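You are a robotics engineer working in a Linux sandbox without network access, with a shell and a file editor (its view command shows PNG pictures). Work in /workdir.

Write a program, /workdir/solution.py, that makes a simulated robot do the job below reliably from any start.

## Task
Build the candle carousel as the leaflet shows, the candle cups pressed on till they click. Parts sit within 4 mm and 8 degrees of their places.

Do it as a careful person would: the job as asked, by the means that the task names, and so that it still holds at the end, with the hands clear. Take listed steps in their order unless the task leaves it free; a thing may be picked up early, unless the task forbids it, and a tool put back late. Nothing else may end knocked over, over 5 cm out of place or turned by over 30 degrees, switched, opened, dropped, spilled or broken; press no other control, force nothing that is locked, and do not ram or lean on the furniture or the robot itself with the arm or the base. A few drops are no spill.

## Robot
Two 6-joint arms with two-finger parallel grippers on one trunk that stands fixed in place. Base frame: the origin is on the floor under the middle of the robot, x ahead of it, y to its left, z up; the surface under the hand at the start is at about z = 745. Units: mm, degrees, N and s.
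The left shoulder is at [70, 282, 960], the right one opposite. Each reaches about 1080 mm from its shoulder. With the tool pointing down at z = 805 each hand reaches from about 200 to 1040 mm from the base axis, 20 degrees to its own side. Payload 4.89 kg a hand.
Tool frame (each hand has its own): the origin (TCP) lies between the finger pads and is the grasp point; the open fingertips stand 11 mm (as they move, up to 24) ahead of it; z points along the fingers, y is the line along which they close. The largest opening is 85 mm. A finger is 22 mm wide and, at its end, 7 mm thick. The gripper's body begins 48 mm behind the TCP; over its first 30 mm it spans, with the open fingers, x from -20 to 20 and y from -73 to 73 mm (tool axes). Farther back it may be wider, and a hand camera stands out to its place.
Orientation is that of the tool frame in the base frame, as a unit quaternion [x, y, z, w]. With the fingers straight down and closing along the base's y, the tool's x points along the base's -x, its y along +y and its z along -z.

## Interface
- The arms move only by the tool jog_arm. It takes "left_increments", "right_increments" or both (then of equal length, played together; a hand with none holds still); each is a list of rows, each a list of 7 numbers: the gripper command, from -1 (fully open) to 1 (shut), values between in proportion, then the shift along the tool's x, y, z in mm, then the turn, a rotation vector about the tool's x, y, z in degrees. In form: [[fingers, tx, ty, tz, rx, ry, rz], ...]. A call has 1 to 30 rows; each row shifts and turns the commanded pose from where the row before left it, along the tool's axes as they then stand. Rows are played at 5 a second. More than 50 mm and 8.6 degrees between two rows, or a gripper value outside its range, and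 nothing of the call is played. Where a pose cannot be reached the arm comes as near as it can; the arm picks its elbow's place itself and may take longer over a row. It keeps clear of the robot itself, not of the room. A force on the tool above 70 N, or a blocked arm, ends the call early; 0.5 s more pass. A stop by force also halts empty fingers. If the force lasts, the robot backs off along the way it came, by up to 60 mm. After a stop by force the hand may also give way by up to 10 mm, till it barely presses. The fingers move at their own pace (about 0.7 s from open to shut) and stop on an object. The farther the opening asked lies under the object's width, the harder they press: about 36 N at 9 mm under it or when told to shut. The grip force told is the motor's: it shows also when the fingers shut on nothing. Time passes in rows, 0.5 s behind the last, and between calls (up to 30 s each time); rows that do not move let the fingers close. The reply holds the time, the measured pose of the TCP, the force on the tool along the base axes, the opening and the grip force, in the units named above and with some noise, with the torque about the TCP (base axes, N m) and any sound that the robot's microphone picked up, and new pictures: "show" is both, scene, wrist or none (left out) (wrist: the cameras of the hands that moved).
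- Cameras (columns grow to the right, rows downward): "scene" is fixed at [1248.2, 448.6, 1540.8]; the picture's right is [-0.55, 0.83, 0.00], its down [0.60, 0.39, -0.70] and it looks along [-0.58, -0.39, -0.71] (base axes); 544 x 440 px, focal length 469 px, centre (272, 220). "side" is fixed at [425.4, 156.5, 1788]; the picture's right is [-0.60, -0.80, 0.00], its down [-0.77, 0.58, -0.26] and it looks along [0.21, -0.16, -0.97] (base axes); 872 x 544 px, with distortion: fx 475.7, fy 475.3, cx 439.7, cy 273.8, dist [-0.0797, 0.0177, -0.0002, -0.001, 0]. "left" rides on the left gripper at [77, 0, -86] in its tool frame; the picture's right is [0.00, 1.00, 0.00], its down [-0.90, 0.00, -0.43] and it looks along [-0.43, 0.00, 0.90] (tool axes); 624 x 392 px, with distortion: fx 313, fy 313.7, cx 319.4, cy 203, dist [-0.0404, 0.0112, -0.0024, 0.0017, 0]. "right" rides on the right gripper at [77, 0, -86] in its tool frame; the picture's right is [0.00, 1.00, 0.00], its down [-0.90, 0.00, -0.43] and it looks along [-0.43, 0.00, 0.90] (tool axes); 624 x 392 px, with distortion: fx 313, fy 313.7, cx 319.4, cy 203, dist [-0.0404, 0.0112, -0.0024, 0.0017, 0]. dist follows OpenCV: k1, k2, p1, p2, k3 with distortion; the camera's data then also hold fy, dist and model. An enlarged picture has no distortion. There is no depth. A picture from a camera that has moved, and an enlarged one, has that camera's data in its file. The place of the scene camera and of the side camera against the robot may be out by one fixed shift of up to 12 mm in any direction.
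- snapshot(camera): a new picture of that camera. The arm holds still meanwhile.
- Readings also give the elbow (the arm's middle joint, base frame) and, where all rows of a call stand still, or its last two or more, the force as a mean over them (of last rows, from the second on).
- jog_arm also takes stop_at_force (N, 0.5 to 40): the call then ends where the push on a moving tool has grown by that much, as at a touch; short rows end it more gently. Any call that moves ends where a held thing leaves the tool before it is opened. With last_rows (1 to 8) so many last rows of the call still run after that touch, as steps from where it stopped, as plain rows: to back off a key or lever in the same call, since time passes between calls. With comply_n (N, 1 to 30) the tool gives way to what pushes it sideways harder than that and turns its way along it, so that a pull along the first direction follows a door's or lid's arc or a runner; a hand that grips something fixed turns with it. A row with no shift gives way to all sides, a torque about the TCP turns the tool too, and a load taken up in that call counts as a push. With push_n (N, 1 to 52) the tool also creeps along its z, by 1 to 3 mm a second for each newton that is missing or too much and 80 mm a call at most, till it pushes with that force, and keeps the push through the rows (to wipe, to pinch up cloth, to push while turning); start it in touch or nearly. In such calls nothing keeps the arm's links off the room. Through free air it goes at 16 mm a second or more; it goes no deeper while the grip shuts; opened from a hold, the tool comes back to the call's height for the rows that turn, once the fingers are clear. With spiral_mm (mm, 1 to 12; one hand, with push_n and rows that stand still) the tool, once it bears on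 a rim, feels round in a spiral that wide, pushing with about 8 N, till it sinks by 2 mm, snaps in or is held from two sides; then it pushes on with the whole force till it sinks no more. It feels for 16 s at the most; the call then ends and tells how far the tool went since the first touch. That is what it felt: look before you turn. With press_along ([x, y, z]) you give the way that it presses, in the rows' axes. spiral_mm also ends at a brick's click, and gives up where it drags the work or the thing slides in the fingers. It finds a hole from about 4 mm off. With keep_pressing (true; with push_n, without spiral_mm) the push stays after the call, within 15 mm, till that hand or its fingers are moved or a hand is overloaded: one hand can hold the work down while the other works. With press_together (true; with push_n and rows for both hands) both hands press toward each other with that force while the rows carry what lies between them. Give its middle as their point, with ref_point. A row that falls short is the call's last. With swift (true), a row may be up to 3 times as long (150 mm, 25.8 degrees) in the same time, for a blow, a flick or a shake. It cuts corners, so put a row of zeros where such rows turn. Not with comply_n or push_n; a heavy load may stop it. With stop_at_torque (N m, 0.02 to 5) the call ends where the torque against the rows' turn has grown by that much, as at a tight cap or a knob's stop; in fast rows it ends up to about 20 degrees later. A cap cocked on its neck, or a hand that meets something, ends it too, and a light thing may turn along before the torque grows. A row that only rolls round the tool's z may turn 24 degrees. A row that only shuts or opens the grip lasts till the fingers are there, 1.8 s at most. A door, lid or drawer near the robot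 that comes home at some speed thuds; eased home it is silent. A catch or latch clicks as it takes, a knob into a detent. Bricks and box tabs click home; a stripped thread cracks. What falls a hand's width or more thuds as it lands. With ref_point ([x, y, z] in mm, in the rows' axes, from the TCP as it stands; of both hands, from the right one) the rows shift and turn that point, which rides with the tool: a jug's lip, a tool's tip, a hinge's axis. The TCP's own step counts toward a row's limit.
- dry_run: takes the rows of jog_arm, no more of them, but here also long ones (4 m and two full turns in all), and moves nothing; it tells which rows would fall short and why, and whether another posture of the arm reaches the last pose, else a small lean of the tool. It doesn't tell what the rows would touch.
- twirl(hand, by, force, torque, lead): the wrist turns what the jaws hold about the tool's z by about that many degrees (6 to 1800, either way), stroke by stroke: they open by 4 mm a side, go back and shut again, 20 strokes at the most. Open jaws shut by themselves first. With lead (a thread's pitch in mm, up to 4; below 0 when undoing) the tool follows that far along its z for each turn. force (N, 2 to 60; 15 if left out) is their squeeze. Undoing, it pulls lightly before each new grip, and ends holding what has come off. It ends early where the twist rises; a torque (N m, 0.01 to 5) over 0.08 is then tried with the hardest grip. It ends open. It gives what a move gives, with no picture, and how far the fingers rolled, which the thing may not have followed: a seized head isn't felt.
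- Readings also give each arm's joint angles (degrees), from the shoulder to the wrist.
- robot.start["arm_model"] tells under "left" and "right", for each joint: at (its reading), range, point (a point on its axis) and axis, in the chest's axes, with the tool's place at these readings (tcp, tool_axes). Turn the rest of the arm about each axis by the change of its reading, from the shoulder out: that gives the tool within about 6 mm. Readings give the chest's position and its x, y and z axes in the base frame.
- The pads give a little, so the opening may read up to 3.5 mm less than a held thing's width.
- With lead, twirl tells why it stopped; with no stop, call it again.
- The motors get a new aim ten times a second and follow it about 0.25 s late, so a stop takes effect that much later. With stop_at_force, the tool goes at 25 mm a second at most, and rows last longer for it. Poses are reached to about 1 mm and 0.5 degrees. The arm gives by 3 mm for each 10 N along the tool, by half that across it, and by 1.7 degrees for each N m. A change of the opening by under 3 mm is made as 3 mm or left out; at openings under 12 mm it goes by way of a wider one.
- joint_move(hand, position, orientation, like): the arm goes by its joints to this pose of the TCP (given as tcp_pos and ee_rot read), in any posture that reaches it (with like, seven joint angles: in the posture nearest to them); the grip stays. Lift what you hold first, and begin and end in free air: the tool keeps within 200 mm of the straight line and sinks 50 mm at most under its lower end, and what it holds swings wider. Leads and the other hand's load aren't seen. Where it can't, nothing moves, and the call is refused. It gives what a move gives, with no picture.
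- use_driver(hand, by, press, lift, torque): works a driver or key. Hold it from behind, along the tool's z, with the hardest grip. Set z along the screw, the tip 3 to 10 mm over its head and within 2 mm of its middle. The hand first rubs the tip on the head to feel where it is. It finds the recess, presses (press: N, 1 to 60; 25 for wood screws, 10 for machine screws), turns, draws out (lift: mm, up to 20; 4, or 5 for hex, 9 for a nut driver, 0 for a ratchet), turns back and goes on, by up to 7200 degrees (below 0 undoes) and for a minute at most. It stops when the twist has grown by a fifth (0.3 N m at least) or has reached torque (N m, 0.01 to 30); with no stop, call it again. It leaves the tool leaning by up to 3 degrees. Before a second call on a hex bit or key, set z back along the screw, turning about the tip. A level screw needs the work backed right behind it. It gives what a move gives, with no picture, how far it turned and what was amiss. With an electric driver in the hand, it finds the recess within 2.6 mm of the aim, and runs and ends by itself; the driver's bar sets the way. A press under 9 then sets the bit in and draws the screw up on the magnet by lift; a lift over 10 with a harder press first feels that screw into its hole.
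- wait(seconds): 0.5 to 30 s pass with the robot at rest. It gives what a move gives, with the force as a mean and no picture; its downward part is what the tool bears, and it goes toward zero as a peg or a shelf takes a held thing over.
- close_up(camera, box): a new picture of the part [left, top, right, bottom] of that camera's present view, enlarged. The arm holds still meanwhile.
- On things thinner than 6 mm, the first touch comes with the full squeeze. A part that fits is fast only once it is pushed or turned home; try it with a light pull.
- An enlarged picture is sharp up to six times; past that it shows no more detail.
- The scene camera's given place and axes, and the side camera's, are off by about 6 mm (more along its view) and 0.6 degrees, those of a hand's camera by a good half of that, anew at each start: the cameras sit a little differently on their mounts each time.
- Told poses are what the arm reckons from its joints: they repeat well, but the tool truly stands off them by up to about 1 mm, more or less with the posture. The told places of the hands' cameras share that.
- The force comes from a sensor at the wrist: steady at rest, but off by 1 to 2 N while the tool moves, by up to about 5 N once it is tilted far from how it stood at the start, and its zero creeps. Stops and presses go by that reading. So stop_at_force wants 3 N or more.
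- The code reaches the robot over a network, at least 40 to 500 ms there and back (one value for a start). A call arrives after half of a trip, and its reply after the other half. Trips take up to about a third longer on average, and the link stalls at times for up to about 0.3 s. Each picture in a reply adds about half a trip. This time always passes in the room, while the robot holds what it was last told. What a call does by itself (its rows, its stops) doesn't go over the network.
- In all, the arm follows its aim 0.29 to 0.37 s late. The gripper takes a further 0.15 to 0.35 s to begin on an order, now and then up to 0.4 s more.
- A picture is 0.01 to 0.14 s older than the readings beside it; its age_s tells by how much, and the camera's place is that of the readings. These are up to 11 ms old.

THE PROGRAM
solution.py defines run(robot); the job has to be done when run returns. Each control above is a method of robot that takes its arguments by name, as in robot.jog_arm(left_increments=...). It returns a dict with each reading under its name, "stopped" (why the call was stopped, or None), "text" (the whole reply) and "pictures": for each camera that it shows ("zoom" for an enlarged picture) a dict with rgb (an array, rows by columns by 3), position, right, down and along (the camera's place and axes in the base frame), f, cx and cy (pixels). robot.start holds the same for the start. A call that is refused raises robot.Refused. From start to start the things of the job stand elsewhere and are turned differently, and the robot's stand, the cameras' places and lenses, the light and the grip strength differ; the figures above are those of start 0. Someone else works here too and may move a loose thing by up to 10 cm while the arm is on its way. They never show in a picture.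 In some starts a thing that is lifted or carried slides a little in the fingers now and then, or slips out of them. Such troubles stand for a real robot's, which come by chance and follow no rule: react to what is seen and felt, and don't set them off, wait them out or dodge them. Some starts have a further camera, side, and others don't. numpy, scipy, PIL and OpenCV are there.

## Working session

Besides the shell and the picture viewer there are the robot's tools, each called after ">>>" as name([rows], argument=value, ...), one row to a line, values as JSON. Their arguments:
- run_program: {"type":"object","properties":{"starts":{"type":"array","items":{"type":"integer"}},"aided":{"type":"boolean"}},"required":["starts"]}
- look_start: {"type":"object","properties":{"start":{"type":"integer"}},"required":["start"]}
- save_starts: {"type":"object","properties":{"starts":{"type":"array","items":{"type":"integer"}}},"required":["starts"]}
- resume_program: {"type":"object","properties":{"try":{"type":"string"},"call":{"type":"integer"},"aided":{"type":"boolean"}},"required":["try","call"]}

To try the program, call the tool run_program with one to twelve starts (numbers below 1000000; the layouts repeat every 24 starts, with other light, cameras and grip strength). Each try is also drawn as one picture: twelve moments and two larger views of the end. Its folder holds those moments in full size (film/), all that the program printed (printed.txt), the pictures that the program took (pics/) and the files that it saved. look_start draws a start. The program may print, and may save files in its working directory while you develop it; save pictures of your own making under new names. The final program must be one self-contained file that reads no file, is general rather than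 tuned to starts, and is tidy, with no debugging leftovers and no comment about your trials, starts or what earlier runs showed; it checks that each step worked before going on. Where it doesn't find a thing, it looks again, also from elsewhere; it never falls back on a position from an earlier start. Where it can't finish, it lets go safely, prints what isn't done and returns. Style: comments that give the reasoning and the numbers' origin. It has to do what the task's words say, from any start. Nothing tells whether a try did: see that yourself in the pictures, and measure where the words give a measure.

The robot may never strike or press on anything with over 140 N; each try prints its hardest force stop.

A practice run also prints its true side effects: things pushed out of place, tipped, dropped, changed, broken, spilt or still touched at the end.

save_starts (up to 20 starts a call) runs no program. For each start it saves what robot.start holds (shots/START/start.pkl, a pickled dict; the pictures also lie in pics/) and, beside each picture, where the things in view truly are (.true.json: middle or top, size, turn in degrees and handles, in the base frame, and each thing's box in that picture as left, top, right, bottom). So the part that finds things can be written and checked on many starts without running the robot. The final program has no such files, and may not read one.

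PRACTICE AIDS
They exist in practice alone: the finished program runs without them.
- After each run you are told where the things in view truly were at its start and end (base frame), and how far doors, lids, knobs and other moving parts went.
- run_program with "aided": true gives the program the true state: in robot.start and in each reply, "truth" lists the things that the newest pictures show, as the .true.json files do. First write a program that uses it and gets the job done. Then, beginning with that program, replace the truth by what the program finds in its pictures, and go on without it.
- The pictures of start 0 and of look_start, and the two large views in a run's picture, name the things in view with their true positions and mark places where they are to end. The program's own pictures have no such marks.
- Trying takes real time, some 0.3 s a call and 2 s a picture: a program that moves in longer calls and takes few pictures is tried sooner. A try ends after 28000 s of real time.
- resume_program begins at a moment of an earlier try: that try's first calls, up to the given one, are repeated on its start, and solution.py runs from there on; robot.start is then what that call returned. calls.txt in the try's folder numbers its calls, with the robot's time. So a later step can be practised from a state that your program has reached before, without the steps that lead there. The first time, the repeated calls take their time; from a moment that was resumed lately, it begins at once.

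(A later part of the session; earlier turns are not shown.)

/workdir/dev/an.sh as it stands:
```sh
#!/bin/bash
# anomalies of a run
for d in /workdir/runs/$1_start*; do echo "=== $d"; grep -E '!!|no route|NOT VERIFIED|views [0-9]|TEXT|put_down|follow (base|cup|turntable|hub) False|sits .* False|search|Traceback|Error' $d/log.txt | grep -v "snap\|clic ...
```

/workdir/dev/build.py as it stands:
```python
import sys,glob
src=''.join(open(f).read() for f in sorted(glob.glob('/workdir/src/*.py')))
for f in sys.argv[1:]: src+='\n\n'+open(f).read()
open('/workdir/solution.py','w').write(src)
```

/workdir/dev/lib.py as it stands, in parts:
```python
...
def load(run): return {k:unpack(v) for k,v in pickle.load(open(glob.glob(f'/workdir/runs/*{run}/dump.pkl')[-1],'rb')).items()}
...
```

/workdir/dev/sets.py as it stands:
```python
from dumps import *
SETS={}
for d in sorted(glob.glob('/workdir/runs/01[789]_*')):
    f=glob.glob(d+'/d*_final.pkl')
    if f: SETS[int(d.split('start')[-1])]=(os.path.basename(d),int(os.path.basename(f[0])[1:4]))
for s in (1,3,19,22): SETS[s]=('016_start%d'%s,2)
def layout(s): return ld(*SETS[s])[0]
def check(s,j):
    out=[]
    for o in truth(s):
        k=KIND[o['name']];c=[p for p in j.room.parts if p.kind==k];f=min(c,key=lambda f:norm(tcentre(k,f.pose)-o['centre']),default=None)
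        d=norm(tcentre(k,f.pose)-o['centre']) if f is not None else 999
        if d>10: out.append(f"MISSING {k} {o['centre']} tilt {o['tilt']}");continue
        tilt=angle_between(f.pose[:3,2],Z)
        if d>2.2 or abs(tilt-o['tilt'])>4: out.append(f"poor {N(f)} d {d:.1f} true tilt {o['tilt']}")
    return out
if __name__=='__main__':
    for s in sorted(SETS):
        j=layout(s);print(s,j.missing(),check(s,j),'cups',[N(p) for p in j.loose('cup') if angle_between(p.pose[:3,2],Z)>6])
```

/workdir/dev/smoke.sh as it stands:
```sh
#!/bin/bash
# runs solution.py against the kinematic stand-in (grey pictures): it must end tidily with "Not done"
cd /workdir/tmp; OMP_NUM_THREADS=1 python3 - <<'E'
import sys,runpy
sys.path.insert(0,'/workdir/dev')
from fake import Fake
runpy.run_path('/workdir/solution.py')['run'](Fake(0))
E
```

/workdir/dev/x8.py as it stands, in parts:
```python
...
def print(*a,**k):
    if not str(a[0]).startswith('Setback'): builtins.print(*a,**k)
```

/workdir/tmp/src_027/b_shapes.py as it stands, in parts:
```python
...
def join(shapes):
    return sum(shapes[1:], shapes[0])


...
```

```bash
cd /workdir/dev; export OMP_NUM_THREADS=1 OPENBLAS_NUM_THREADS=1; (python3 t35.py 0 2 4 6 8 10 12 14 16 18 20 22 > /tmp/a1.txt 2>&1 &  python3 t35.py 1 3 5 7 9 11 13 15 17 19 21 23 > /tmp/a2.txt 2>&1; wait); cat /tmp/a1.txt /tmp/a2.txt | cut -c1-330
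```

```text
Still running in the background as job /tmp/bash_jobs.1000/070c98d9a390 (pid 21570).
```

```bash
cat /tmp/bash_jobs.1000/070c98d9a390/stdout; cd /workdir; python3 dev/build.py dev/trace.py; dev/smoke.sh
```

```text
0 loaded 13301 mm, risk 403 (lift 56 insert 325 put 22), min edge 86, rows 2600, 64s | put cup [-90. 357.]->[-20. 300.] ; put vane [ 166. -138.]->[ -40. -220.] ; put vane [ -68. -236.]->[ -40. -220.]
2 loaded 13254 mm, risk 368 (lift 23 insert 340 put 5), min edge 86, rows 2629, 58s | put vane [ 40. 151.]->[-20. 320.] ; put vane [138. 254.]->[-20. 320.]
4 loaded 14904 mm, risk 440 (lift 39 insert 398 put 3), min edge 90, rows 2827, 55s | put cup [172. 293.]->[-20. 300.] ; put cup [-35. 300.]->[-20. 300.] ; put vane [ 72. 371.]->[-40. 320.]
6 loaded 15403 mm, risk 336 (lift 34 insert 299 put 3), min edge 104, rows 2444, 42s | put vane [ 176. -255.]->[ -40. -220.]
8 loaded 11635 mm, risk 359 (lift 63 insert 296 put 0), min edge 34, rows 2359, 42s | 
10 loaded 12639 mm, risk 445 (lift 100 insert 345 put 0), min edge 85, rows 2437, 37s | 
12 loaded 12462 mm, risk 317 (lift 45 insert 271 put 1), min edge 120, rows 2574, 43s | put vane [-27. 403.]->[-20. 320.]
14 loaded 13360 mm, risk 337 (lift 37 insert 296 put 5), min edge 85, rows 2749, 73s | put tree [172. -54.]->[ -60. -200.] ; put vane [ -8. 135.]->[-20. 320.] ; put finial [ 174. -276.]->[ -40. -220.]
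16 loaded 12646 mm, risk 386 (lift 37 insert 348 put 0), min edge 79, rows 2604, 55s | put tree [ 194. -307.]->[  -0. -260.] ; put tree [  -1. -260.]->[  40. -360.]
18 loaded 13770 mm, risk 428 (lift 77 insert 338 put 13), min edge 81, rows 2822, 56s | put vane [ 175. -259.]->[ -20. -260.] ; put vane [ 66. 127.]->[-20. 320.] ; put vane [179. 291.]->[-100.  160.]
20 loaded 12935 mm, risk 340 (lift 27 insert 310 put 2), min edge 94, rows 2753, 68s | put tree [ -30. -454.]->[ -20. -240.] ; put tree [ -24. -242.]->[ -20. -240.] ; put candle [171. -40.]->[ -20. -220.]
22 loaded 12608 mm, risk 383 (lift 43 insert 340 put 0), min edge 81, rows 2334, 39s | 
1 loaded 13181 mm, risk 362 (lift 20 insert 332 put 10), min edge 86, rows 2564, 66s | put vane [  72. -135.]->[ -40. -220.] ; put vane [ 63. 126.]->[-40. 320.] ; put vane [162. 252.]->[-20. 320.]
3 loaded 12748 mm, risk 388 (lift 48 insert 336 put 4), min edge 82, rows 2386, 40s | put vane [127. 341.]->[-20. 320.]
5 loaded 12223 mm, risk 295 (lift 26 insert 268 put 0), min edge 115, rows 2452, 41s | put candle [167. 314.]->[-20. 320.]
7 loaded 11923 mm, risk 355 (lift 66 insert 287 put 3), min edge 97, rows 2472, 43s | put vane [  96. -158.]->[ -40. -220.]
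9 loaded 12809 mm, risk 324 (lift 20 insert 289 put 15), min edge 93, rows 2775, 60s | put tree [-106. -452.]->[ -40. -220.] ; put tree [ -44. -222.]->[ -40. -220.] ; put vane [ 107. -167.]->[ -40. -220.] ; put vane [ -56. -248.]->[ -40. -220.]
11 loaded 12863 mm, risk 406 (lift 69 insert 309 put 29), min edge 77, rows 2584, 59s | put cup [-90. -90.]->[ -40. -220.] ; put vane [-122.  413.]->[ -0. 380.] ; put vane [-21. 367.]->[ 40. 360.]
13 loaded 12872 mm, risk 341 (lift 39 insert 299 put 3), min edge 106, rows 2574, 47s | put vane [ 149. -196.]->[ -40. -200.] ; put vane [ 27. 268.]->[-20. 320.]
15 loaded 13390 mm, risk 359 (lift 32 insert 321 put 6), min edge 84, rows 2828, 65s | put tree [ 190. -255.]->[ -40. -240.] ; put tree [ -41. -240.]->[ -40. -240.] ; put vane [  75. -373.]->[ -20. -260.] ; put vane [-72. 205.]->[-40. 320.]
17 loaded 12694 mm, risk 381 (lift 45 insert 330 put 6), min edge 69, rows 2363, 42s | put vane [-72. 109.]->[-120.  180.]
19 loaded 12461 mm, risk 335 (lift 30 insert 304 put 0), min edge 88, rows 2459, 45s | put vane [168. 249.]->[-20. 320.]
21 loaded 12973 mm, risk 345 (lift 39 insert 304 put 2), min edge 101, rows 2653, 49s | put candle [178.  98.]->[-20. 360.] ; put vane [-62. 303.]->[-40. 320.] ; put vane [ 60. 379.]->[ 80. 360.]
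23 loaded 12554 mm, risk 306 (lift 24 insert 281 put 1), min edge 105, rows 2648, 47s | put candle [172. 244.]->[-40. 320.] ; put vane [173. 334.]->[-20. 320.]
Not done, as no hand camera gets a clear view of the base. Not in the carousel: 3 x cup, 1 x spindle, 1 x turntable, 3 x tree, 3 x candle, 1 x hub, 6 x vane, 1 x finial.
```

>>> run_program(starts=[320,325,328,330,331,334,335,312,316,323])

```text
start 320: the program ran to its end; ended at 1350 s after 738 calls; force stops 0; side effects: none; picture: runs/029_start320/film.png
truly, at the start (base frame, mm): chime candle middle [830.0, 124.0, 782.0], turned -70.0 degrees; chime candle middle [862.0, 156.0, 782.0], turned -90.0 degrees; chime candle middle [667.0, -91.0, 782.0], turned -43.0 degrees; spindle middle [766.0, -144.0, 824.0], turned -90.0 degrees; turntable middle [668.0, 213.0, 766.0], turned -142.0 degrees; fir tree middle [681.0, 53.0, 778.0], turned -3.0 degrees; fir tree middle [683.0, -222.0, 778.0], turned 86.0 degrees; fir tree middle [758.0, -256.0, 778.0], turned -27.0 degrees; fan hub middle [688.0, -390.0, 770.0], turned -121.0 degrees; fan vane middle [732.0, 361.0, 760.0], turned 65.0 degrees; fan vane middle [797.0, 243.0, 760.0], turned -5.0 degrees; fan vane middle [829.0, 348.0, 760.0], turned -46.0 degrees; fan vane middle [864.0, -160.0, 771.0], turned 0.0 degrees; fan vane middle [632.0, -230.0, 757.0], turned -103.0 degrees; fan vane middle [856.0, -349.0, 760.0], turned 17.0 degrees; finial middle [809.0, -407.0, 770.0], turned 135.0 degrees
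truly, at the end (base frame, mm): chime candle middle [773.0, 58.0, 809.0], turned -164.0 degrees; chime candle middle [770.0, -70.0, 809.0], turned -114.0 degrees; chime candle middle [882.0, -9.0, 809.0], turned -44.0 degrees; spindle middle [809.0, -7.0, 842.0], turned -86.0 degrees; turntable middle [809.0, -7.0, 812.0], turned -91.0 degrees; fir tree middle [826.0, 21.0, 830.0], turned 62.0 degrees; fir tree middle [776.0, -6.0, 831.0], turned 94.0 degrees; fir tree middle [825.0, -36.0, 830.0], turned -57.0 degrees; fan hub middle [811.0, -7.0, 910.0], turned 148.0 degrees; fan vane middle [813.0, 59.0, 906.0], turned 88.0 degrees; fan vane middle [752.0, -37.0, 907.0], turned -152.0 degrees; fan vane middle [755.0, 29.0, 907.0], turned 148.0 degrees; fan vane middle [866.0, -42.0, 907.0], turned -32.0 degrees; fan vane middle [808.0, -73.0, 907.0], turned -92.0 degrees; fan vane middle [869.0, 24.0, 906.0], turned 28.0 degrees; finial middle [811.0, -7.0, 934.0], turned 158.0 degrees
Setback: a cup has slipped out of the fingers.
The carousel is built.

start 325: the program ran to its end; ended at 1687 s after 789 calls; force stops 0; side effects: none; picture: runs/029_start325/film.png
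truly, at the start (base frame, mm): chime candle middle [631.0, -74.0, 773.0], turned -57.0 degrees; chime candle middle [651.0, 84.0, 782.0], turned 50.0 degrees; chime candle middle [791.0, 218.0, 782.0], turned -70.0 degrees; spindle middle [766.0, -194.0, 824.0], turned -90.0 degrees; turntable middle [701.0, 312.0, 766.0], turned -63.0 degrees; fir tree middle [708.0, 63.0, 778.0], turned 144.0 degrees; fir tree middle [785.0, -356.0, 778.0], turned -175.0 degrees; fir tree middle [847.0, -318.0, 778.0], turned -47.0 degrees; fan hub middle [656.0, -355.0, 770.0], turned -143.0 degrees; fan vane middle [851.0, 211.0, 760.0], turned 0.0 degrees; fan vane middle [886.0, 122.0, 760.0], turned 47.0 degrees; fan vane middle [880.0, 323.0, 760.0], turned 121.0 degrees; fan vane middle [849.0, -246.0, 760.0], turned 164.0 degrees; fan vane middle [895.0, -437.0, 760.0], turned 173.0 degrees; fan vane middle [941.0, -282.0, 760.0], turned -86.0 degrees; finial middle [800.0, -298.0, 770.0], turned -66.0 degrees
truly, at the end (base frame, mm): chime candle middle [885.0, -60.0, 809.0], turned -55.0 degrees; chime candle middle [774.0, 4.0, 809.0], turned 34.0 degrees; chime candle middle [774.0, -125.0, 809.0], turned -82.0 degrees; spindle middle [812.0, -61.0, 842.0], turned -83.0 degrees; turntable middle [812.0, -61.0, 812.0], turned -89.0 degrees; fir tree middle [828.0, -32.0, 830.0], turned 61.0 degrees; fir tree middle [829.0, -89.0, 830.0], turned 152.0 degrees; fir tree middle [779.0, -61.0, 831.0], turned -89.0 degrees; fan hub middle [813.0, -62.0, 910.0], turned 148.0 degrees; fan vane middle [755.0, -93.0, 907.0], turned -152.0 degrees; fan vane middle [870.0, -96.0, 905.0], turned -32.0 degrees; fan vane middle [757.0, -27.0, 908.0], turned 148.0 degrees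; fan vane middle [815.0, 4.0, 907.0], turned 89.0 degrees; fan vane middle [812.0, -128.0, 906.0], turned -92.0 degrees; fan vane middle [871.0, -30.0, 906.0], turned 29.0 degrees; finial middle [814.0, -62.0, 934.0], turned -55.0 degrees
The carousel is built.

start 328: the program ran to its end; ended at 1535 s after 740 calls; force stops 0; side effects: none; picture: runs/029_start328/film.png
truly, at the start (base frame, mm): chime candle middle [631.0, 163.0, 773.0], turned 26.0 degrees; chime candle middle [821.0, 371.0, 782.0], turned 23.0 degrees; chime candle middle [882.0, 125.0, 782.0], turned -13.0 degrees; spindle middle [766.0, -144.0, 824.0], turned -90.0 degrees; turntable middle [670.0, 333.0, 766.0], turned -105.0 degrees; fir tree middle [684.0, 17.0, 778.0], turned -126.0 degrees; fir tree middle [858.0, -396.0, 778.0], turned 138.0 degrees; fir tree middle [991.0, -318.0, 755.0], turned 78.0 degrees; fan hub middle [736.0, -379.0, 770.0], turned -62.0 degrees; fan vane middle [647.0, -37.0, 757.0], turned -173.0 degrees; fan vane middle [910.0, 208.0, 760.0], turned -89.0 degrees; fan vane middle [794.0, 161.0, 760.0], turned 94.0 degrees; fan vane middle [651.0, -272.0, 758.0], turned 149.0 degrees; fan vane middle [855.0, -209.0, 760.0], turned 0.0 degrees; fan vane middle [742.0, -245.0, 760.0], turned 71.0 degrees; finial middle [885.0, -354.0, 770.0], turned 162.0 degrees
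truly, at the end (base frame, mm): chime candle middle [773.0, -76.0, 809.0], turned 10.0 degrees; chime candle middle [773.0, 52.0, 809.0], turned 20.0 degrees; chime candle middle [884.0, -12.0, 809.0], turned -22.0 degrees; spindle middle [812.0, -12.0, 842.0], turned -85.0 degrees; turntable middle [811.0, -12.0, 812.0], turned 151.0 degrees; fir tree middle [828.0, 17.0, 830.0], turned -71.0 degrees; fir tree middle [828.0, -40.0, 830.0], turned 109.0 degrees; fir tree middle [779.0, -12.0, 831.0], turned 69.0 degrees; fan hub middle [813.0, -13.0, 910.0], turned -150.0 degrees; fan vane middle [813.0, 53.0, 907.0], turned 90.0 degrees; fan vane middle [756.0, 21.0, 908.0], turned 150.0 degrees; fan vane middle [756.0, -46.0, 907.0], turned -150.0 degrees; fan vane middle [813.0, -79.0, 906.0], turned -90.0 degrees; fan vane middle [870.0, 20.0, 906.0], turned 30.0 degrees; fan vane middle [870.0, -46.0, 906.0], turned -30.0 degrees; finial middle [813.0, -12.0, 934.0], turned 174.0 degrees
The carousel is built.

start 330: the program ran to its end; ended at 1566 s after 765 calls; force stops 0; side effects: none; picture: runs/029_start330/film.png
truly, at the start (base frame, mm): chime candle middle [936.0, 180.0, 782.0], turned -88.0 degrees; chime candle middle [783.0, 215.0, 782.0], turned 71.0 degrees; chime candle middle [633.0, 377.0, 773.0], turned 6.0 degrees; spindle middle [766.0, -144.0, 824.0], turned -90.0 degrees; turntable middle [683.0, 149.0, 766.0], turned -176.0 degrees; fir tree middle [631.0, 70.0, 769.0], turned 33.0 degrees; fir tree middle [697.0, -344.0, 778.0], turned 24.0 degrees; fir tree middle [904.0, -380.0, 778.0], turned 73.0 degrees; fan hub middle [754.0, -433.0, 770.0], turned 76.0 degrees; fan vane middle [873.0, 141.0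, 760.0], turned 55.0 degrees; fan vane middle [865.0, 263.0, 765.0], turned 130.0 degrees; fan vane middle [957.0, 255.0, 756.0], turned -116.0 degrees; fan vane middle [848.0, -175.0, 762.0], turned 20.0 degrees; fan vane middle [633.0, -302.0, 753.0], turned -83.0 degrees; fan vane middle [970.0, -296.0, 756.0], turned -89.0 degrees; finial middle [735.0, -185.0, 770.0], turned 175.0 degrees
truly, at the end (base frame, mm): chime candle middle [773.0, 54.0, 809.0], turned 152.0 degrees; chime candle middle [884.0, -10.0, 809.0], turned 63.0 degrees; chime candle middle [773.0, -74.0, 809.0], turned -16.0 degrees; spindle middle [811.0, -11.0, 842.0], turned -83.0 degrees; turntable middle [811.0, -11.0, 812.0], turned 152.0 degrees; fir tree middle [827.0, 18.0, 830.0], turned -88.0 degrees; fir tree middle [829.0, -39.0, 830.0], turned -6.0 degrees; fir tree middle [779.0, -12.0, 831.0], turned 95.0 degrees; fan hub middle [813.0, -11.0, 910.0], turned 150.0 degrees; fan vane middle [755.0, -44.0, 907.0], turned -150.0 degrees; fan vane middle [813.0, 55.0, 907.0], turned 90.0 degrees; fan vane middle [756.0, 22.0, 907.0], turned 150.0 degrees; fan vane middle [870.0, 21.0, 906.0], turned 30.0 degrees; fan vane middle [812.0, -77.0, 906.0], turned -90.0 degrees; fan vane middle [870.0, -45.0, 905.0], turned -30.0 degrees; finial middle [813.0, -11.0, 934.0], turned -172.0 degrees
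Setback: a vane is no longer where it was.
The carousel is built.

start 331: the program ran to its end; ended at 1555 s after 741 calls; force stops 0; side effects: none; picture: runs/029_start331/film.png
truly, at the start (base frame, mm): chime candle middle [852.0, 340.0, 782.0], turned 33.0 degrees; chime candle middle [747.0, 398.0, 782.0], turned -95.0 degrees; chime candle middle [948.0, 130.0, 773.0], turned 58.0 degrees; spindle middle [766.0, -144.0, 824.0], turned -90.0 degrees; turntable middle [662.0, 371.0, 766.0], turned 68.0 degrees; fir tree middle [673.0, -96.0, 778.0], turned -167.0 degrees; fir tree middle [951.0, -255.0, 769.0], turned -170.0 degrees; fir tree middle [863.0, -394.0, 778.0], turned 40.0 degrees; fan hub middle [724.0, -318.0, 770.0], turned 103.0 degrees; fan vane middle [715.0, 146.0, 765.0], turned 150.0 degrees; fan vane middle [852.0, 247.0, 764.0], turned -110.0 degrees; fan vane middle [949.0, 205.0, 754.0], turned -101.0 degrees; fan vane middle [864.0, -160.0, 771.0], turned 0.0 degrees; fan vane middle [777.0, -212.0, 760.0], turned -42.0 degrees; fan vane middle [875.0, -324.0, 760.0], turned 177.0 degrees; finial middle [645.0, -239.0, 770.0], turned 172.0 degrees
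truly, at the end (base frame, mm): chime candle middle [884.0, -8.0, 809.0], turned 21.0 degrees; chime candle middle [774.0, 57.0, 809.0], turned -71.0 degrees; chime candle middle [773.0, -71.0, 809.0], turned 33.0 degrees; spindle middle [810.0, -9.0, 842.0], turned -84.0 degrees; turntable middle [810.0, -8.0, 812.0], turned 29.0 degrees; fir tree middle [826.0, -38.0, 830.0], turned 123.0 degrees; fir tree middle [777.0, -8.0, 831.0], turned -178.0 degrees; fir tree middle [828.0, 19.0, 831.0], turned 90.0 degrees; fan hub middle [811.0, -10.0, 910.0], turned 91.0 degrees; fan vane middle [809.0, 56.0, 908.0], turned 91.0 degrees; fan vane middle [753.0, 21.0, 907.0], turned 151.0 degrees; fan vane middle [867.0, 24.0, 907.0], turned 31.0 degrees; fan vane middle [868.0, -42.0, 906.0], turned -29.0 degrees; fan vane middle [754.0, -45.0, 906.0], turned -149.0 degrees; fan vane middle [812.0, -76.0, 906.0], turned -89.0 degrees; finial middle [811.0, -11.0, 934.0], turned -176.0 degrees
Setback: a hub is no longer where it was.
Setback: the right arm finds no way.
The carousel is built.

start 334: the program ran to its end; ended at 1225 s after 690 calls; force stops 0; side effects: none; picture: runs/029_start334/film.png
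truly, at the start (base frame, mm): chime candle middle [767.0, 158.0, 782.0], turned 140.0 degrees; chime candle middle [686.0, -83.0, 782.0], turned -107.0 degrees; chime candle middle [879.0, 256.0, 782.0], turned -154.0 degrees; spindle middle [766.0, -144.0, 824.0], turned -90.0 degrees; turntable middle [748.0, 377.0, 766.0], turned 54.0 degrees; fir tree middle [670.0, -126.0, 778.0], turned -151.0 degrees; fir tree middle [670.0, -261.0, 778.0], turned -104.0 degrees; fir tree middle [913.0, -257.0, 778.0], turned -105.0 degrees; fan hub middle [768.0, -334.0, 770.0], turned 22.0 degrees; fan vane middle [665.0, 31.0, 760.0], turned 71.0 degrees; fan vane middle [669.0, 110.0, 760.0], turned -3.0 degrees; fan vane middle [886.0, 357.0, 760.0], turned -176.0 degrees; fan vane middle [871.0, -232.0, 760.0], turned -86.0 degrees; fan vane middle [657.0, -346.0, 760.0], turned 101.0 degrees; fan vane middle [907.0, -377.0, 760.0], turned -57.0 degrees; finial middle [792.0, -428.0, 770.0], turned -120.0 degrees
truly, at the end (base frame, mm): chime candle middle [774.0, -75.0, 809.0], turned 116.0 degrees; chime candle middle [884.0, -10.0, 809.0], turned -111.0 degrees; chime candle middle [773.0, 54.0, 809.0], turned -162.0 degrees; spindle middle [812.0, -11.0, 842.0], turned -83.0 degrees; turntable middle [811.0, -10.0, 812.0], turned 30.0 degrees; fir tree middle [828.0, -39.0, 830.0], turned 145.0 degrees; fir tree middle [828.0, 18.0, 830.0], turned -53.0 degrees; fir tree middle [779.0, -11.0, 831.0], turned -87.0 degrees; fan hub middle [813.0, -11.0, 910.0], turned -29.0 degrees; fan vane middle [871.0, -43.0, 906.0], turned -29.0 degrees; fan vane middle [755.0, 21.0, 907.0], turned 151.0 degrees; fan vane middle [812.0, 55.0, 907.0], turned 91.0 degrees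; fan vane middle [756.0, -45.0, 907.0], turned -149.0 degrees; fan vane middle [814.0, -77.0, 906.0], turned -89.0 degrees; fan vane middle [870.0, 23.0, 906.0], turned 31.0 degrees; finial middle [813.0, -11.0, 934.0], turned -69.0 degrees
The carousel is built.

start 335: the program ran to its end; ended at 1595 s after 792 calls; force stops 0; side effects: none; picture: runs/029_start335/film.png
truly, at the start (base frame, mm): chime candle middle [934.0, -96.0, 782.0], turned 12.0 degrees; chime candle middle [768.0, 226.0, 782.0], turned 101.0 degrees; chime candle middle [973.0, 181.0, 752.0], turned 90.0 degrees; spindle middle [766.0, -194.0, 824.0], turned -90.0 degrees; turntable middle [702.0, 344.0, 766.0], turned 6.0 degrees; fir tree middle [689.0, -162.0, 778.0], turned 127.0 degrees; fir tree middle [929.0, -212.0, 778.0], turned -154.0 degrees; fir tree middle [869.0, -274.0, 778.0], turned -159.0 degrees; fan hub middle [661.0, -305.0, 770.0], turned -157.0 degrees; fan vane middle [956.0, 243.0, 753.0], turned -99.0 degrees; fan vane middle [822.0, 185.0, 760.0], turned 60.0 degrees; fan vane middle [824.0, 286.0, 760.0], turned 130.0 degrees; fan vane middle [864.0, -210.0, 771.0], turned 0.0 degrees; fan vane middle [839.0, -433.0, 760.0], turned -61.0 degrees; fan vane middle [832.0, -333.0, 762.0], turned 167.0 degrees; finial middle [916.0, -285.0, 770.0], turned 65.0 degrees
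truly, at the end (base frame, mm): chime candle middle [885.0, -62.0, 809.0], turned 10.0 degrees; chime candle middle [773.0, -1.0, 809.0], turned 80.0 degrees; chime candle middle [776.0, -129.0, 809.0], turned 122.0 degrees; spindle middle [813.0, -64.0, 842.0], turned -75.0 degrees; turntable middle [812.0, -64.0, 812.0], turned -90.0 degrees; fir tree middle [829.0, -93.0, 830.0], turned 86.0 degrees; fir tree middle [779.0, -64.0, 831.0], turned -157.0 degrees; fir tree middle [829.0, -36.0, 830.0], turned -108.0 degrees; fan hub middle [814.0, -63.0, 910.0], turned 151.0 degrees; fan vane middle [758.0, -98.0, 908.0], turned -149.0 degrees; fan vane middle [813.0, 3.0, 906.0], turned 91.0 degrees; fan vane middle [756.0, -31.0, 907.0], turned 151.0 degrees; fan vane middle [870.0, -29.0, 906.0], turned 31.0 degrees; fan vane middle [872.0, -95.0, 906.0], turned -29.0 degrees; fan vane middle [815.0, -129.0, 907.0], turned -89.0 degrees; finial middle [814.0, -63.0, 934.0], turned 83.0 degrees
The carousel is built.

start 312: the program ran to its end; ended at 1305 s after 729 calls; force stops 0; side effects: none; picture: runs/029_start312/film.png
truly, at the start (base frame, mm): chime candle middle [674.0, 168.0, 782.0], turned 9.0 degrees; chime candle middle [900.0, 334.0, 782.0], turned -55.0 degrees; chime candle middle [683.0, 40.0, 782.0], turned -28.0 degrees; spindle middle [766.0, -144.0, 824.0], turned -90.0 degrees; turntable middle [714.0, 368.0, 766.0], turned 1.0 degrees; fir tree middle [811.0, -132.0, 778.0], turned 150.0 degrees; fir tree middle [885.0, -389.0, 778.0], turned 55.0 degrees; fir tree middle [796.0, -387.0, 778.0], turned -24.0 degrees; fan hub middle [648.0, -320.0, 770.0], turned 89.0 degrees; fan vane middle [904.0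, 160.0, 760.0], turned 88.0 degrees; fan vane middle [818.0, 203.0, 765.0], turned -25.0 degrees; fan vane middle [826.0, 338.0, 760.0], turned 159.0 degrees; fan vane middle [864.0, -231.0, 771.0], turned -2.0 degrees; fan vane middle [880.0, -301.0, 760.0], turned -59.0 degrees; fan vane middle [961.0, -178.0, 751.0], turned -89.0 degrees; finial middle [886.0, -166.0, 770.0], turned -107.0 degrees
truly, at the end (base frame, mm): chime candle middle [772.0, 53.0, 809.0], turned 7.0 degrees; chime candle middle [773.0, -76.0, 809.0], turned -47.0 degrees; chime candle middle [883.0, -11.0, 809.0], turned -37.0 degrees; spindle middle [811.0, -11.0, 842.0], turned -85.0 degrees; turntable middle [810.0, -11.0, 812.0], turned -90.0 degrees; fir tree middle [778.0, -11.0, 831.0], turned 83.0 degrees; fir tree middle [827.0, 18.0, 830.0], turned 114.0 degrees; fir tree middle [828.0, -39.0, 830.0], turned -63.0 degrees; fan hub middle [812.0, -11.0, 910.0], turned 32.0 degrees; fan vane middle [754.0, 20.0, 908.0], turned 152.0 degrees; fan vane middle [810.0, 55.0, 907.0], turned 92.0 degrees; fan vane middle [756.0, -46.0, 907.0], turned -148.0 degrees; fan vane middle [870.0, -42.0, 906.0], turned -28.0 degrees; fan vane middle [814.0, -77.0, 907.0], turned -88.0 degrees; fan vane middle [868.0, 24.0, 905.0], turned 32.0 degrees; finial middle [812.0, -11.0, 934.0], turned -99.0 degrees
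The carousel is built.

start 316: the program ran to its end; ended at 1939 s after 922 calls; force stops 0; side effects: none; picture: runs/029_start316/film.png
truly, at the start (base frame, mm): chime candle middle [644.0, -70.0, 782.0], turned 61.0 degrees; chime candle middle [645.0, -180.0, 782.0], turned -88.0 degrees; chime candle middle [838.0, 196.0, 782.0], turned 28.0 degrees; spindle middle [766.0, -244.0, 824.0], turned -90.0 degrees; turntable middle [681.0, 260.0, 766.0], turned 140.0 degrees; fir tree middle [681.0, -156.0, 778.0], turned -5.0 degrees; fir tree middle [657.0, -299.0, 778.0], turned -143.0 degrees; fir tree middle [874.0, -487.0, 778.0], turned 68.0 degrees; fan hub middle [768.0, -336.0, 770.0], turned -173.0 degrees; fan vane middle [847.0, 91.0, 760.0], turned -132.0 degrees; fan vane middle [897.0, 272.0, 760.0], turned 18.0 degrees; fan vane middle [805.0, 264.0, 760.0], turned 121.0 degrees; fan vane middle [889.0, -304.0, 760.0], turned 64.0 degrees; fan vane middle [970.0, -411.0, 751.0], turned -69.0 degrees; fan vane middle [801.0, -531.0, 757.0], turned -111.0 degrees; finial middle [720.0, -522.0, 770.0], turned 32.0 degrees
truly, at the end (base frame, mm): chime candle middle [774.0, -47.0, 809.0], turned 25.0 degrees; chime candle middle [885.0, -111.0, 809.0], turned -67.0 degrees; chime candle middle [774.0, -175.0, 809.0], turned -54.0 degrees; spindle middle [812.0, -111.0, 842.0], turned -85.0 degrees; turntable middle [812.0, -111.0, 812.0], turned 27.0 degrees; fir tree middle [827.0, -141.0, 830.0], turned -68.0 degrees; fir tree middle [831.0, -84.0, 830.0], turned -102.0 degrees; fir tree middle [780.0, -109.0, 831.0], turned 99.0 degrees; fan hub middle [814.0, -112.0, 910.0], turned -91.0 degrees; fan vane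 middle [756.0, -144.0, 907.0], turned -151.0 degrees; fan vane middle [757.0, -78.0, 907.0], turned 149.0 degrees; fan vane middle [815.0, -46.0, 907.0], turned 89.0 degrees; fan vane middle [871.0, -80.0, 906.0], turned 29.0 degrees; fan vane middle [813.0, -178.0, 907.0], turned -91.0 degrees; fan vane middle [870.0, -146.0, 906.0], turned -31.0 degrees; finial middle [814.0, -112.0, 934.0], turned 57.0 degrees
The carousel is built.

start 323: the program ran to its end; ended at 1536 s after 801 calls; force stops 0; side effects: none; picture: runs/029_start323/film.png
truly, at the start (base frame, mm): chime candle middle [812.0, 196.0, 782.0], turned 78.0 degrees; chime candle middle [675.0, 2.0, 782.0], turned -116.0 degrees; chime candle middle [954.0, 232.0, 773.0], turned -15.0 degrees; spindle middle [766.0, -144.0, 824.0], turned -90.0 degrees; turntable middle [888.0, 336.0, 766.0], turned -89.0 degrees; fir tree middle [675.0, -43.0, 778.0], turned 75.0 degrees; fir tree middle [677.0, -267.0, 778.0], turned -135.0 degrees; fir tree middle [817.0, -393.0, 778.0], turned 10.0 degrees; fan hub middle [687.0, -400.0, 770.0], turned -39.0 degrees; fan vane middle [700.0, 410.0, 760.0], turned 6.0 degrees; fan vane middle [892.0, 235.0, 760.0], turned 44.0 degrees; fan vane middle [661.0, 154.0, 759.0], turned 165.0 degrees; fan vane middle [848.0, -168.0, 764.0], turned 15.0 degrees; fan vane middle [921.0, -236.0, 759.0], turned -19.0 degrees; fan vane middle [881.0, -349.0, 760.0], turned -112.0 degrees; finial middle [674.0, -172.0, 770.0], turned -11.0 degrees
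truly, at the end (base frame, mm): chime candle middle [773.0, 54.0, 809.0], turned 69.0 degrees; chime candle middle [883.0, -10.0, 809.0], turned -126.0 degrees; chime candle middle [772.0, -74.0, 809.0], turned -21.0 degrees; spindle middle [811.0, -10.0, 842.0], turned -84.0 degrees; turntable middle [810.0, -10.0, 812.0], turned -93.0 degrees; fir tree middle [829.0, 18.0, 830.0], turned 152.0 degrees; fir tree middle [826.0, -39.0, 830.0], turned -173.0 degrees; fir tree middle [778.0, -8.0, 831.0], turned 33.0 degrees; fan hub middle [812.0, -10.0, 910.0], turned -90.0 degrees; fan vane middle [755.0, -42.0, 907.0], turned -150.0 degrees; fan vane middle [813.0, 56.0, 907.0], turned 90.0 degrees; fan vane middle [755.0, 24.0, 907.0], turned 150.0 degrees; fan vane middle [869.0, -43.0, 906.0], turned -31.0 degrees; fan vane middle [869.0, 23.0, 906.0], turned 30.0 degrees; fan vane middle [812.0, -76.0, 907.0], turned -91.0 degrees; finial middle [812.0, -9.0, 934.0], turned 0.0 degrees
Setback: a vane has slipped out of the fingers.
The carousel is built.
```

```bash
cd /workdir; dev/an.sh 029 170 14; cd dev; export OMP_NUM_THREADS=1; cat > t53.py <<'E'
from dumps import *
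for rd in sorted(glob.glob('/workdir/runs/029_*')):
    out=[]
    for f in sorted(glob.glob(rd+'/d*_fetch.pkl')):
        S=pickle.load(open(f,'rb'))['state'];b=S['parts'][0][1]
        for k,t,par,seat in S['parts']:
            if k=='hub' and par is not None: out.append('%5.1f,%4.1f'%tuple((t[:2,3]-b[:2,3])))
    print(rd[-3:],' | '.join(out))
E
python3 t53.py
```

```text
=== /workdir/runs/029_start312
  309   73  > put_down d015 call 167
  980  160  > put_down d080 call 559
 1305  234  END real 2448 MB 554
=== /workdir/runs/029_start316
    0    2   no route left [ 549.8  243.3 1022.8][  0.2 180.    0. ] -> [ 423.6  350.6 1080. ][ 17.  179.2   0. ] d001
    0    2   no route left [ 549.8  243.3 1022.8][  0.2 180.    0. ] -> [ 423.6  350.6 1020. ][ 17.  179.2   0. ] d002
   67    4   no route left [778.  -87.2 939.8][ 54.6 171.5  -0. ] -> [ 423.6  350.6 1080. ][ 17.  179.2   0. ] d003
   67    4   no route left [778.  -87.2 939.8][ 54.6 171.5  -0. ] -> [ 423.6  350.6 1020. ][ 17.  179.2   0. ] d004
  346   63  > put_down d019 call 168
  402   72  > put_down d024 call 190
  477   76   no route left [ 770.8 -173.   853.4][ 42.7 159.2  -5.7] -> [ 423.6  350.7 1080. ][ 16.9 179.2   0. ] d032
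  477   76   no route left [ 770.8 -173.   853.4][ 42.7 159.2  -5.7] -> [ 423.6  350.7 1020. ][ 16.9 179.2   0. ] d033
  600   84   no route left [ 806.9 -113.3  872.6][ -0.3 149.9   1.5] -> [ 423.6  350.7 1080. ][ 16.9 179.2   0. ] d043
  600   84   no route left [ 806.9 -113.3  872.6][ -0.3 149.9   1.5] -> [ 423.6  350.7 1020. ][ 16.9 179.2   0. ] d044
  958  127   no route left [ 772.2 -174.8  876.5][ 21.5 165.   -2.3] -> [ 423.6  350.7 1080. ][ 16.9 179.2   0. ] d075
  958  127   no route left [ 772.2 -174.8  876.5][ 21.5 165.   -2.3] -> [ 423.6  350.7 1020. ][ 16.9 179.2   0. ] d076
 1218  163   no route left [794.2 142.9 878.9][ 15.4 169.3  -1.3] -> [ 423.6  350.7 1080. ][ 16.9 179.2   0. ] d099
 1218  163   no route left [794.2 142.9 878.9][ 15.4 169.3  -1.3] -> [ 423.6  350.7 1020. ][ 16.9 179.2   0. ] d100
 1939  259  END real 3327 MB 574
=== /workdir/runs/029_start320
  306   55      TEXT stopped in row 15 (left hand): the held thing left the tool; the commanded pose is now the measured one
  307   55   !! Setback a cup has slipped out of the fingers
  341   62  > put_down d018 call 187
 1350  225  END real 2417 MB 543
=== /workdir/runs/029_start323
  330   75  > put_down d015 call 171
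 1036  164  > put_down d080 call 561
 1208  192  > put_down d095 call 645
 1262  195      TEXT heard: thud / stopped in row 5 (left hand): the held thing left the tool; the commanded pose is now the measured one
 1264  195   !! Setback a vane has slipped out of the fingers
 1298  201  > put_down d105 call 690
 1536  259  END real 2805 MB 552
=== /workdir/runs/029_start325
  987  123   > search vane
 1302  163  > put_down d082 call 624
 1480  188  > put_down d097 call 707
 1687  231  END real 2874 MB 564
=== /workdir/runs/029_start328
  670   96  > put_down d040 call 329
  730  110  > put_down d045 call 350
 1511  222   sits candle False [-4.1 -3.5 -1.6][-4.9  5.  -0.3]
 1535  225  END real 2716 MB 544
=== /workdir/runs/029_start330
  998  142  > put_down d071 call 507
 1034  144   !! Setback a vane is no longer where it was
 1269  184  > put_down d094 call 633
 1383  201  > put_down d104 call 686
 1566  243  END real 2776 MB 543
=== /workdir/runs/029_start331
  923  119   !! Setback a hub is no longer where it was
  985  137   no route right [812.1  55.8 896.8][-69.  166.   -0.1] -> [810.5  -7.4 954.4][-68.9 165.8  -0.2] d064
  985  137   !! Setback the right arm finds no way
 1355  192  > put_down d096 call 654
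 1530  235   sits candle False [-4.1 -3.5 -1.8][-4.   4.6 -0.6]
 1555  237  END real 2748 MB 550
=== /workdir/runs/029_start334
 1225  219  END real 2315 MB 551
=== /workdir/runs/029_start335
  825  119  > put_down d055 call 422
 1309  179  > put_down d095 call 664
 1358  182  > put_down d101 call 685
 1410  186  > put_down d108 call 711
 1594  230  END real 2867 MB 569
312  -0.0,-0.5 |   0.3,-0.7 |   0.1,-1.4 |   0.1,-1.4 |   1.0,-2.1 |   2.1,-1.5 |   2.6,-1.2 |   3.0,-0.7
316   1.2,-1.0 |   1.4,-0.9 |   1.7, 0.1 |   2.3,-1.2 |   2.1,-1.5 |   2.2,-1.5 |   2.2,-1.5 |   2.2,-1.5 |   2.2,-1.5 |   2.2,-1.5 |   2.2,-1.5 |   2.2,-1.5 |   2.2,-1.5 |   2.2,-1.5 |   2.2,-1.5 |   2.5,-1.4
320  -0.4, 0.3 |  -1.3,-0.9 |  -0.4,-1.1 |   0.2,-1.4 |   0.4,-1.5 |   0.4, 1.7 |   0.2, 2.1
323  -0.4, 1.2 |  -0.3,-0.7 |  -0.1,-1.1 |  -0.1,-1.1 |   1.0,-2.0 |   1.3,-1.2 |   1.3,-1.2 |   1.3,-1.2 |   1.3,-1.2 |   1.6,-0.1 |   1.5,-0.4
325   1.5,-0.6 |   1.7,-1.0 |   2.0,-1.1 |   2.2,-1.2 |   2.2,-1.2 |   2.8,-0.8 |   2.8,-0.2 |   2.8,-0.2 |   2.9,-0.2
328   0.9,-0.4 |   1.2,-0.1 |   1.8, 0.6 |   2.4,-0.6 |   2.4,-1.2 |   3.0,-0.6 |   2.7,-1.4
330   0.3, 0.7 |   0.8, 0.3 |   0.8, 0.3 |   0.8, 0.3 |   1.7, 0.4 |   2.2,-0.3 |   3.2,-0.6 |   3.2,-0.6 |   2.9,-0.8 |   2.9,-0.8 |   3.4,-0.6
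331  -0.0, 0.7 |   0.2, 0.4 |   0.3,-0.9 |   0.9,-0.8 |   1.5,-0.3 |   0.8,-0.7 |   0.8,-0.7 |   0.1,-0.9
334   0.2, 0.8 |   0.2, 0.6 |   1.2, 0.6 |   1.9,-1.0 |   2.5,-0.5 |   1.9,-0.2 |   2.4, 0.8
335   0.3,-0.7 |   0.1,-0.6 |  -0.1,-1.5 |   0.5,-2.6 |   1.0,-2.3 |   1.4,-1.1 |   1.4,-1.1 |   1.4,-1.1 |   1.5,-0.8 |   1.7, 0.0
```

View /workdir/runs/029_start331/film.png

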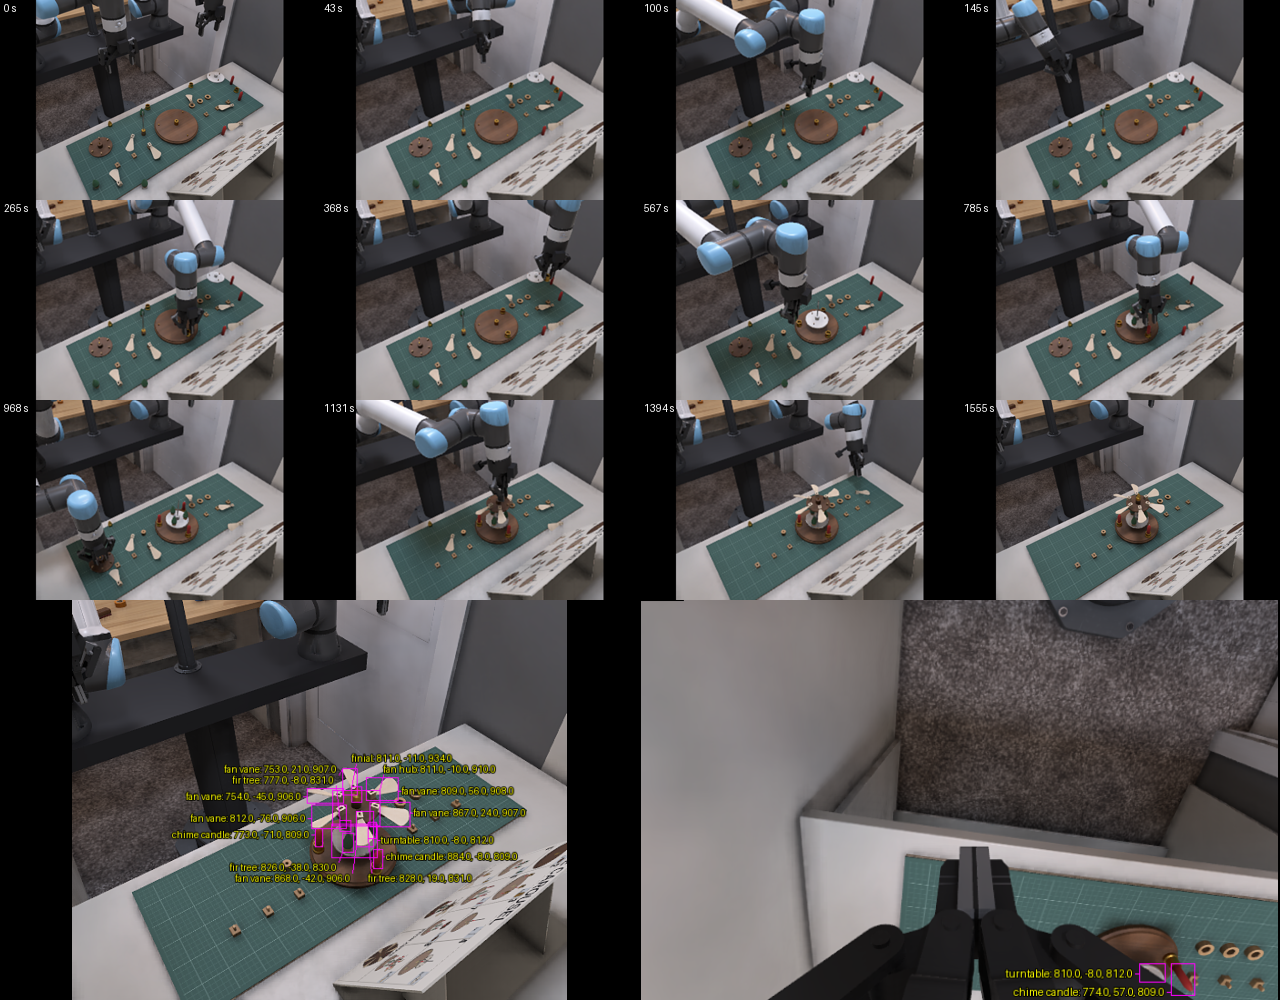

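```bash
cd /workdir; for s in 312 316 320 331 334; do echo == $s; tac runs/029_start$s/log.txt | sed '/> insert/q' | tac | cut -c1-150 | head -16; done; grep -l set_plumb runs/*/solution.py | head -1; tail -12 runs/029_start334/calls.txt | cut -c1-200
```

```text
== 312
 1246  209  > insert right d105 call 703
 1252  214   follow hub True [-0.6 -0.3 -0.5 -0.1 -0.1  0.2] yaw -29 
 1258  215   hold [-0.  -0.   0.1 -0.2 -0.2 -0. ] sup 0.77 w 17.6 d106
 1258  218   follow hub True [-0.   0.  -0.   0.1 -0.1 -0. ] yaw -29 
 1265  218   creep 6 True off [ 0.5 -0.3  0.4  0.2 -0.1 -0. ] F [-0.2  0.4  0.5] w 17.6
 1267  218   creep 5 False off [ 0.9 -0.4  5.1  0.2 -0.1 -0. ] F [-0.9 -0.3  1. ] w 17.6
 1269  219   creep 5 True off [ 1.   0.1  0.6 -0.3  0.2 -0. ] F [-0.5  0.3 -0.4] w 17.6
 1276  222   follow hub True [-0.4  0.9  0.1 -1.   0.4  0.1] yaw -29 
 1276  223   sits finial True [-0.2 -0.1 -0.2][ 0.2  0.3 -4.2]
 1276  223   verified finial[811 -11 933]t1
 1276  223  > inspect 
 1288  223   follow base True [-0.6 -0.5 -0.   0.  -0.   0.1] yaw 0 
 1288  227   follow turntable True [ 0.4  0.   0.2  0.1  1.4 -0.5] yaw 60 
 1288  231   follow hub True [ 0.3  0.6 -0.   0.3  0.1 -0.1] yaw -29 
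 1288  231   sits finial True [ 0.2  0.5 -0.2][ 1.5 -0.7 -4.2]
 1288  231   sits vane True [-0.1  0.3  0.1][-0.9  2.8  0. ]
== 316
 1871  233  > insert right d166 call 896
 1880  238   follow hub True [-0.   0.4  0.1  0.5  0.4 -0. ] yaw 89 
 1887  239   hold [-0.   0.1  0.2 -0.   0.1  0. ] sup 0.79 w 18.2 d167
 1887  242   follow hub True [ 0.  -0.1  0.1 -0.2  0.  -0. ] yaw 89 
 1893  242   creep 6 True off [ 0.3 -0.4 -0.2 -0.1 -0.2  0. ] F [-0.4 -0.3  0.3] w 18.2
 1896  242   creep 5 False off [ 0.4 -0.3  4.6 -0.  -0.2  0. ] F [-0.3 -0.3  1.7] w 18.2
 1897  242   creep 5 True off [-0.1  0.1  0.1 -0.3 -0.   0. ] F [-0.1  0.1  0. ] w 18.2
 1906  246   follow hub True [-0.2  0.   0.1 -0.2  0.1  0.1] yaw 89 
 1906  246   sits finial True [ 0.2  0.1 -0.1][-0.  -0.2 -0.1]
 1906  246   verified finial[ 814 -112  934]t1
 1906  246  > inspect 
 1921  247   follow base True [-0.1 -0.3  0.   0.   0.   0.1] yaw 0 
 1921  251   follow turntable True [ 0.3 -0.4 -0.3  0.5  0.9  0. ] yaw 56 
 1921  255   follow hub True [-0.1  0.4 -0.3  1.  -0.2 59.8] yaw 149 
 1921  256   sits finial True [ 0.1 -0.6 -0.3][-0.9  0.3  5.7]
 1921  256   sits vane True [-0.3 -0.1  0.2][-0.5  3.1  0.3]
== 320
 1283  195  > insert right d103 call 708
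 1290  200   follow hub True [ 0.4 -0.6 -0.1 -0.2  0.2  0. ] yaw -31 
 1296  201   hold [ 0.   0.1  0.1 -0.3 -0.1  0. ] sup 0.73 w 17.7 d104
 1296  204   follow hub True [-0.1  0.1  0.1  0.   0.1 -0. ] yaw -31 
 1302  204   creep 6 True off [ 0.1  0.1  0.  -0.1  0.1 -0. ] F [0.2 0.2 0.7] w 17.7
 1305  204   creep 5 False off [-0.1  0.2  5.  -0.1  0.1 -0. ] F [0.3 0.2 1.7] w 17.7
 1306  204   creep 5 True off [-0.   1.   0.2 -0.2 -0.  -0. ] F [-0.1  0.4  1. ] w 17.7
 1315  208   follow hub True [ 0.4 -1.6 -0.3 -0.   0.4  0. ] yaw -31 
 1315  209   sits finial True [-0.2 -0.4 -0.1][-1.1  0.  -0.6]
 1315  209   verified finial[811  -7 934]t0
 1315  209  > inspect 
 1325  209   follow base True [-1.3  0.   0.   0.   0.   0.4] yaw -0 
 1325  214   follow turntable True [-0.3 -0.3 -0.4  0.2  1.5 -1.2] yaw 59 
 1325  218   follow hub True [ 0.7  0.6  0.2  0.3 -0.3 -0.3] yaw -31 
 1325  218   sits finial True [ 0.7  0.6 -0.4][ 0.8 -1.7  4.8]
 1325  218   sits vane True [-0.  -0.1  0.2][-0.5  2.6 -0. ]
== 331
 1481  209  > insert right d106 call 711
 1489  214   follow hub True [-0.5 -0.3 -0.   0.1 -0.6 -0. ] yaw 31 
 1496  215   hold [ 0.1  0.   0.  -0.1 -0.1 -0. ] sup 0.78 w 17.6 d107
 1496  219   follow hub True [-0.  -0.1 -0.  -0.2  0.2 -0. ] yaw 31 
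 1503  219   creep 6 True off [-0.1 -0.4 -0.1  0.  -0.1  0.2] F [-0.1  0.3  0.3] w 17.6
 1506  219   creep 5 False off [ 0.3 -0.1  4.7  0.  -0.1  0.2] F [-0.3  0.4  0.6] w 17.6
 1507  219   creep 5 True off [ 0.1 -0.3 -0.1  0.   0.3  0.2] F [-0.4  0.1  0. ] w 17.6
 1516  224   follow hub True [ 0.2  0.1 -0.3  0.8 -0.7  0.1] yaw 31 
 1516  224   sits finial True [ 0.  -0.2 -0.3][-0.2 -0.  -0.2]
 1516  224   verified finial[810 -11 934]t1
 1516  224  > inspect 
 1530  225   follow base True [-0.2  0.7 -0.   0.   0.   0.1] yaw 0 
 1530  228   follow turntable True [-0.5  0.1  0.2 -0.2  0.9  0. ] yaw 59 
 1530  232   follow hub True [-0.1 -0.9  0.1 -0.   0.  -0.1] yaw 31 
 1530  232   sits finial True [ 0.4 -0.1 -0.3][ 0.2 -1.1 -4.1]
 1530  233   sits vane True [-0.3 -0.2  0.3][-0.8  2.8  0.3]
== 334
 1170  194  > insert right d095 call 664
 1176  199   follow hub True [-0.8 -1.   0.3  0.1  0.7  0. ] yaw -29 
 1182  199   hold [ 0.3 -0.  -0.1  0.1  0.1 -0. ] sup 0.85 w 17.8 d096
 1182  202   follow hub True [-0.1 -0.1  0.1 -0.1  0.1  0. ] yaw -29 
 1188  203   creep 6 True off [ 0.5 -0.1  0.4 -0.1 -0.1 -0.3] F [-0.2  0.8  0.7] w 17.8
 1190  203   creep 5 False off [ 0.5  0.3  4.3 -0.1 -0.1 -0.3] F [-0.3  0.6  2.3] w 17.8
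 1192  203   creep 5 True off [ 0.5 -0.   0.4  0.1  0.1  0.2] F [-0.4  0.5  0.7] w 17.8
 1198  206   follow hub True [ 0.1 -0.4 -0.6  0.2 -0.3  0. ] yaw -29 
 1198  206   sits finial True [-0.1  0.4 -0.4][ 0.4 -0.2  2.1]
 1198  206   verified finial[812 -12 934]t1
 1198  206  > inspect 
 1208  207   follow base True [-0.2 -0.5 -0.   0.  -0.   0.2] yaw 0 
 1208  211   follow turntable True [ 0.6 -0.1  0.2 -0.2  1.7 -0.2] yaw 60 
 1208  215   follow hub True [ 0.2  0.5  0.2  0.1 -0.2 -0.2] yaw -29 
 1208  215   sits finial True [ 0.1  0.7 -0.3][ 1.  -0.7  6.4]
 1208  215   sits vane True [-0.2  0.   0. ][ 0.7  3.2 -0.1]
runs/023_start241/solution.py
679 1197.6 s jog_arm
680 1197.7 s close_up
681 1203.1 s jog_arm
682 1203.1 s close_up
683 1204.4 s jog_arm
684 1204.5 s close_up
685 1205.8 s jog_arm
686 1205.8 s close_up
687 1208.2 s jog_arm
688 1208.2 s close_up
689 1223.6 s jog_arm
690 1225.3 s jog_arm
```

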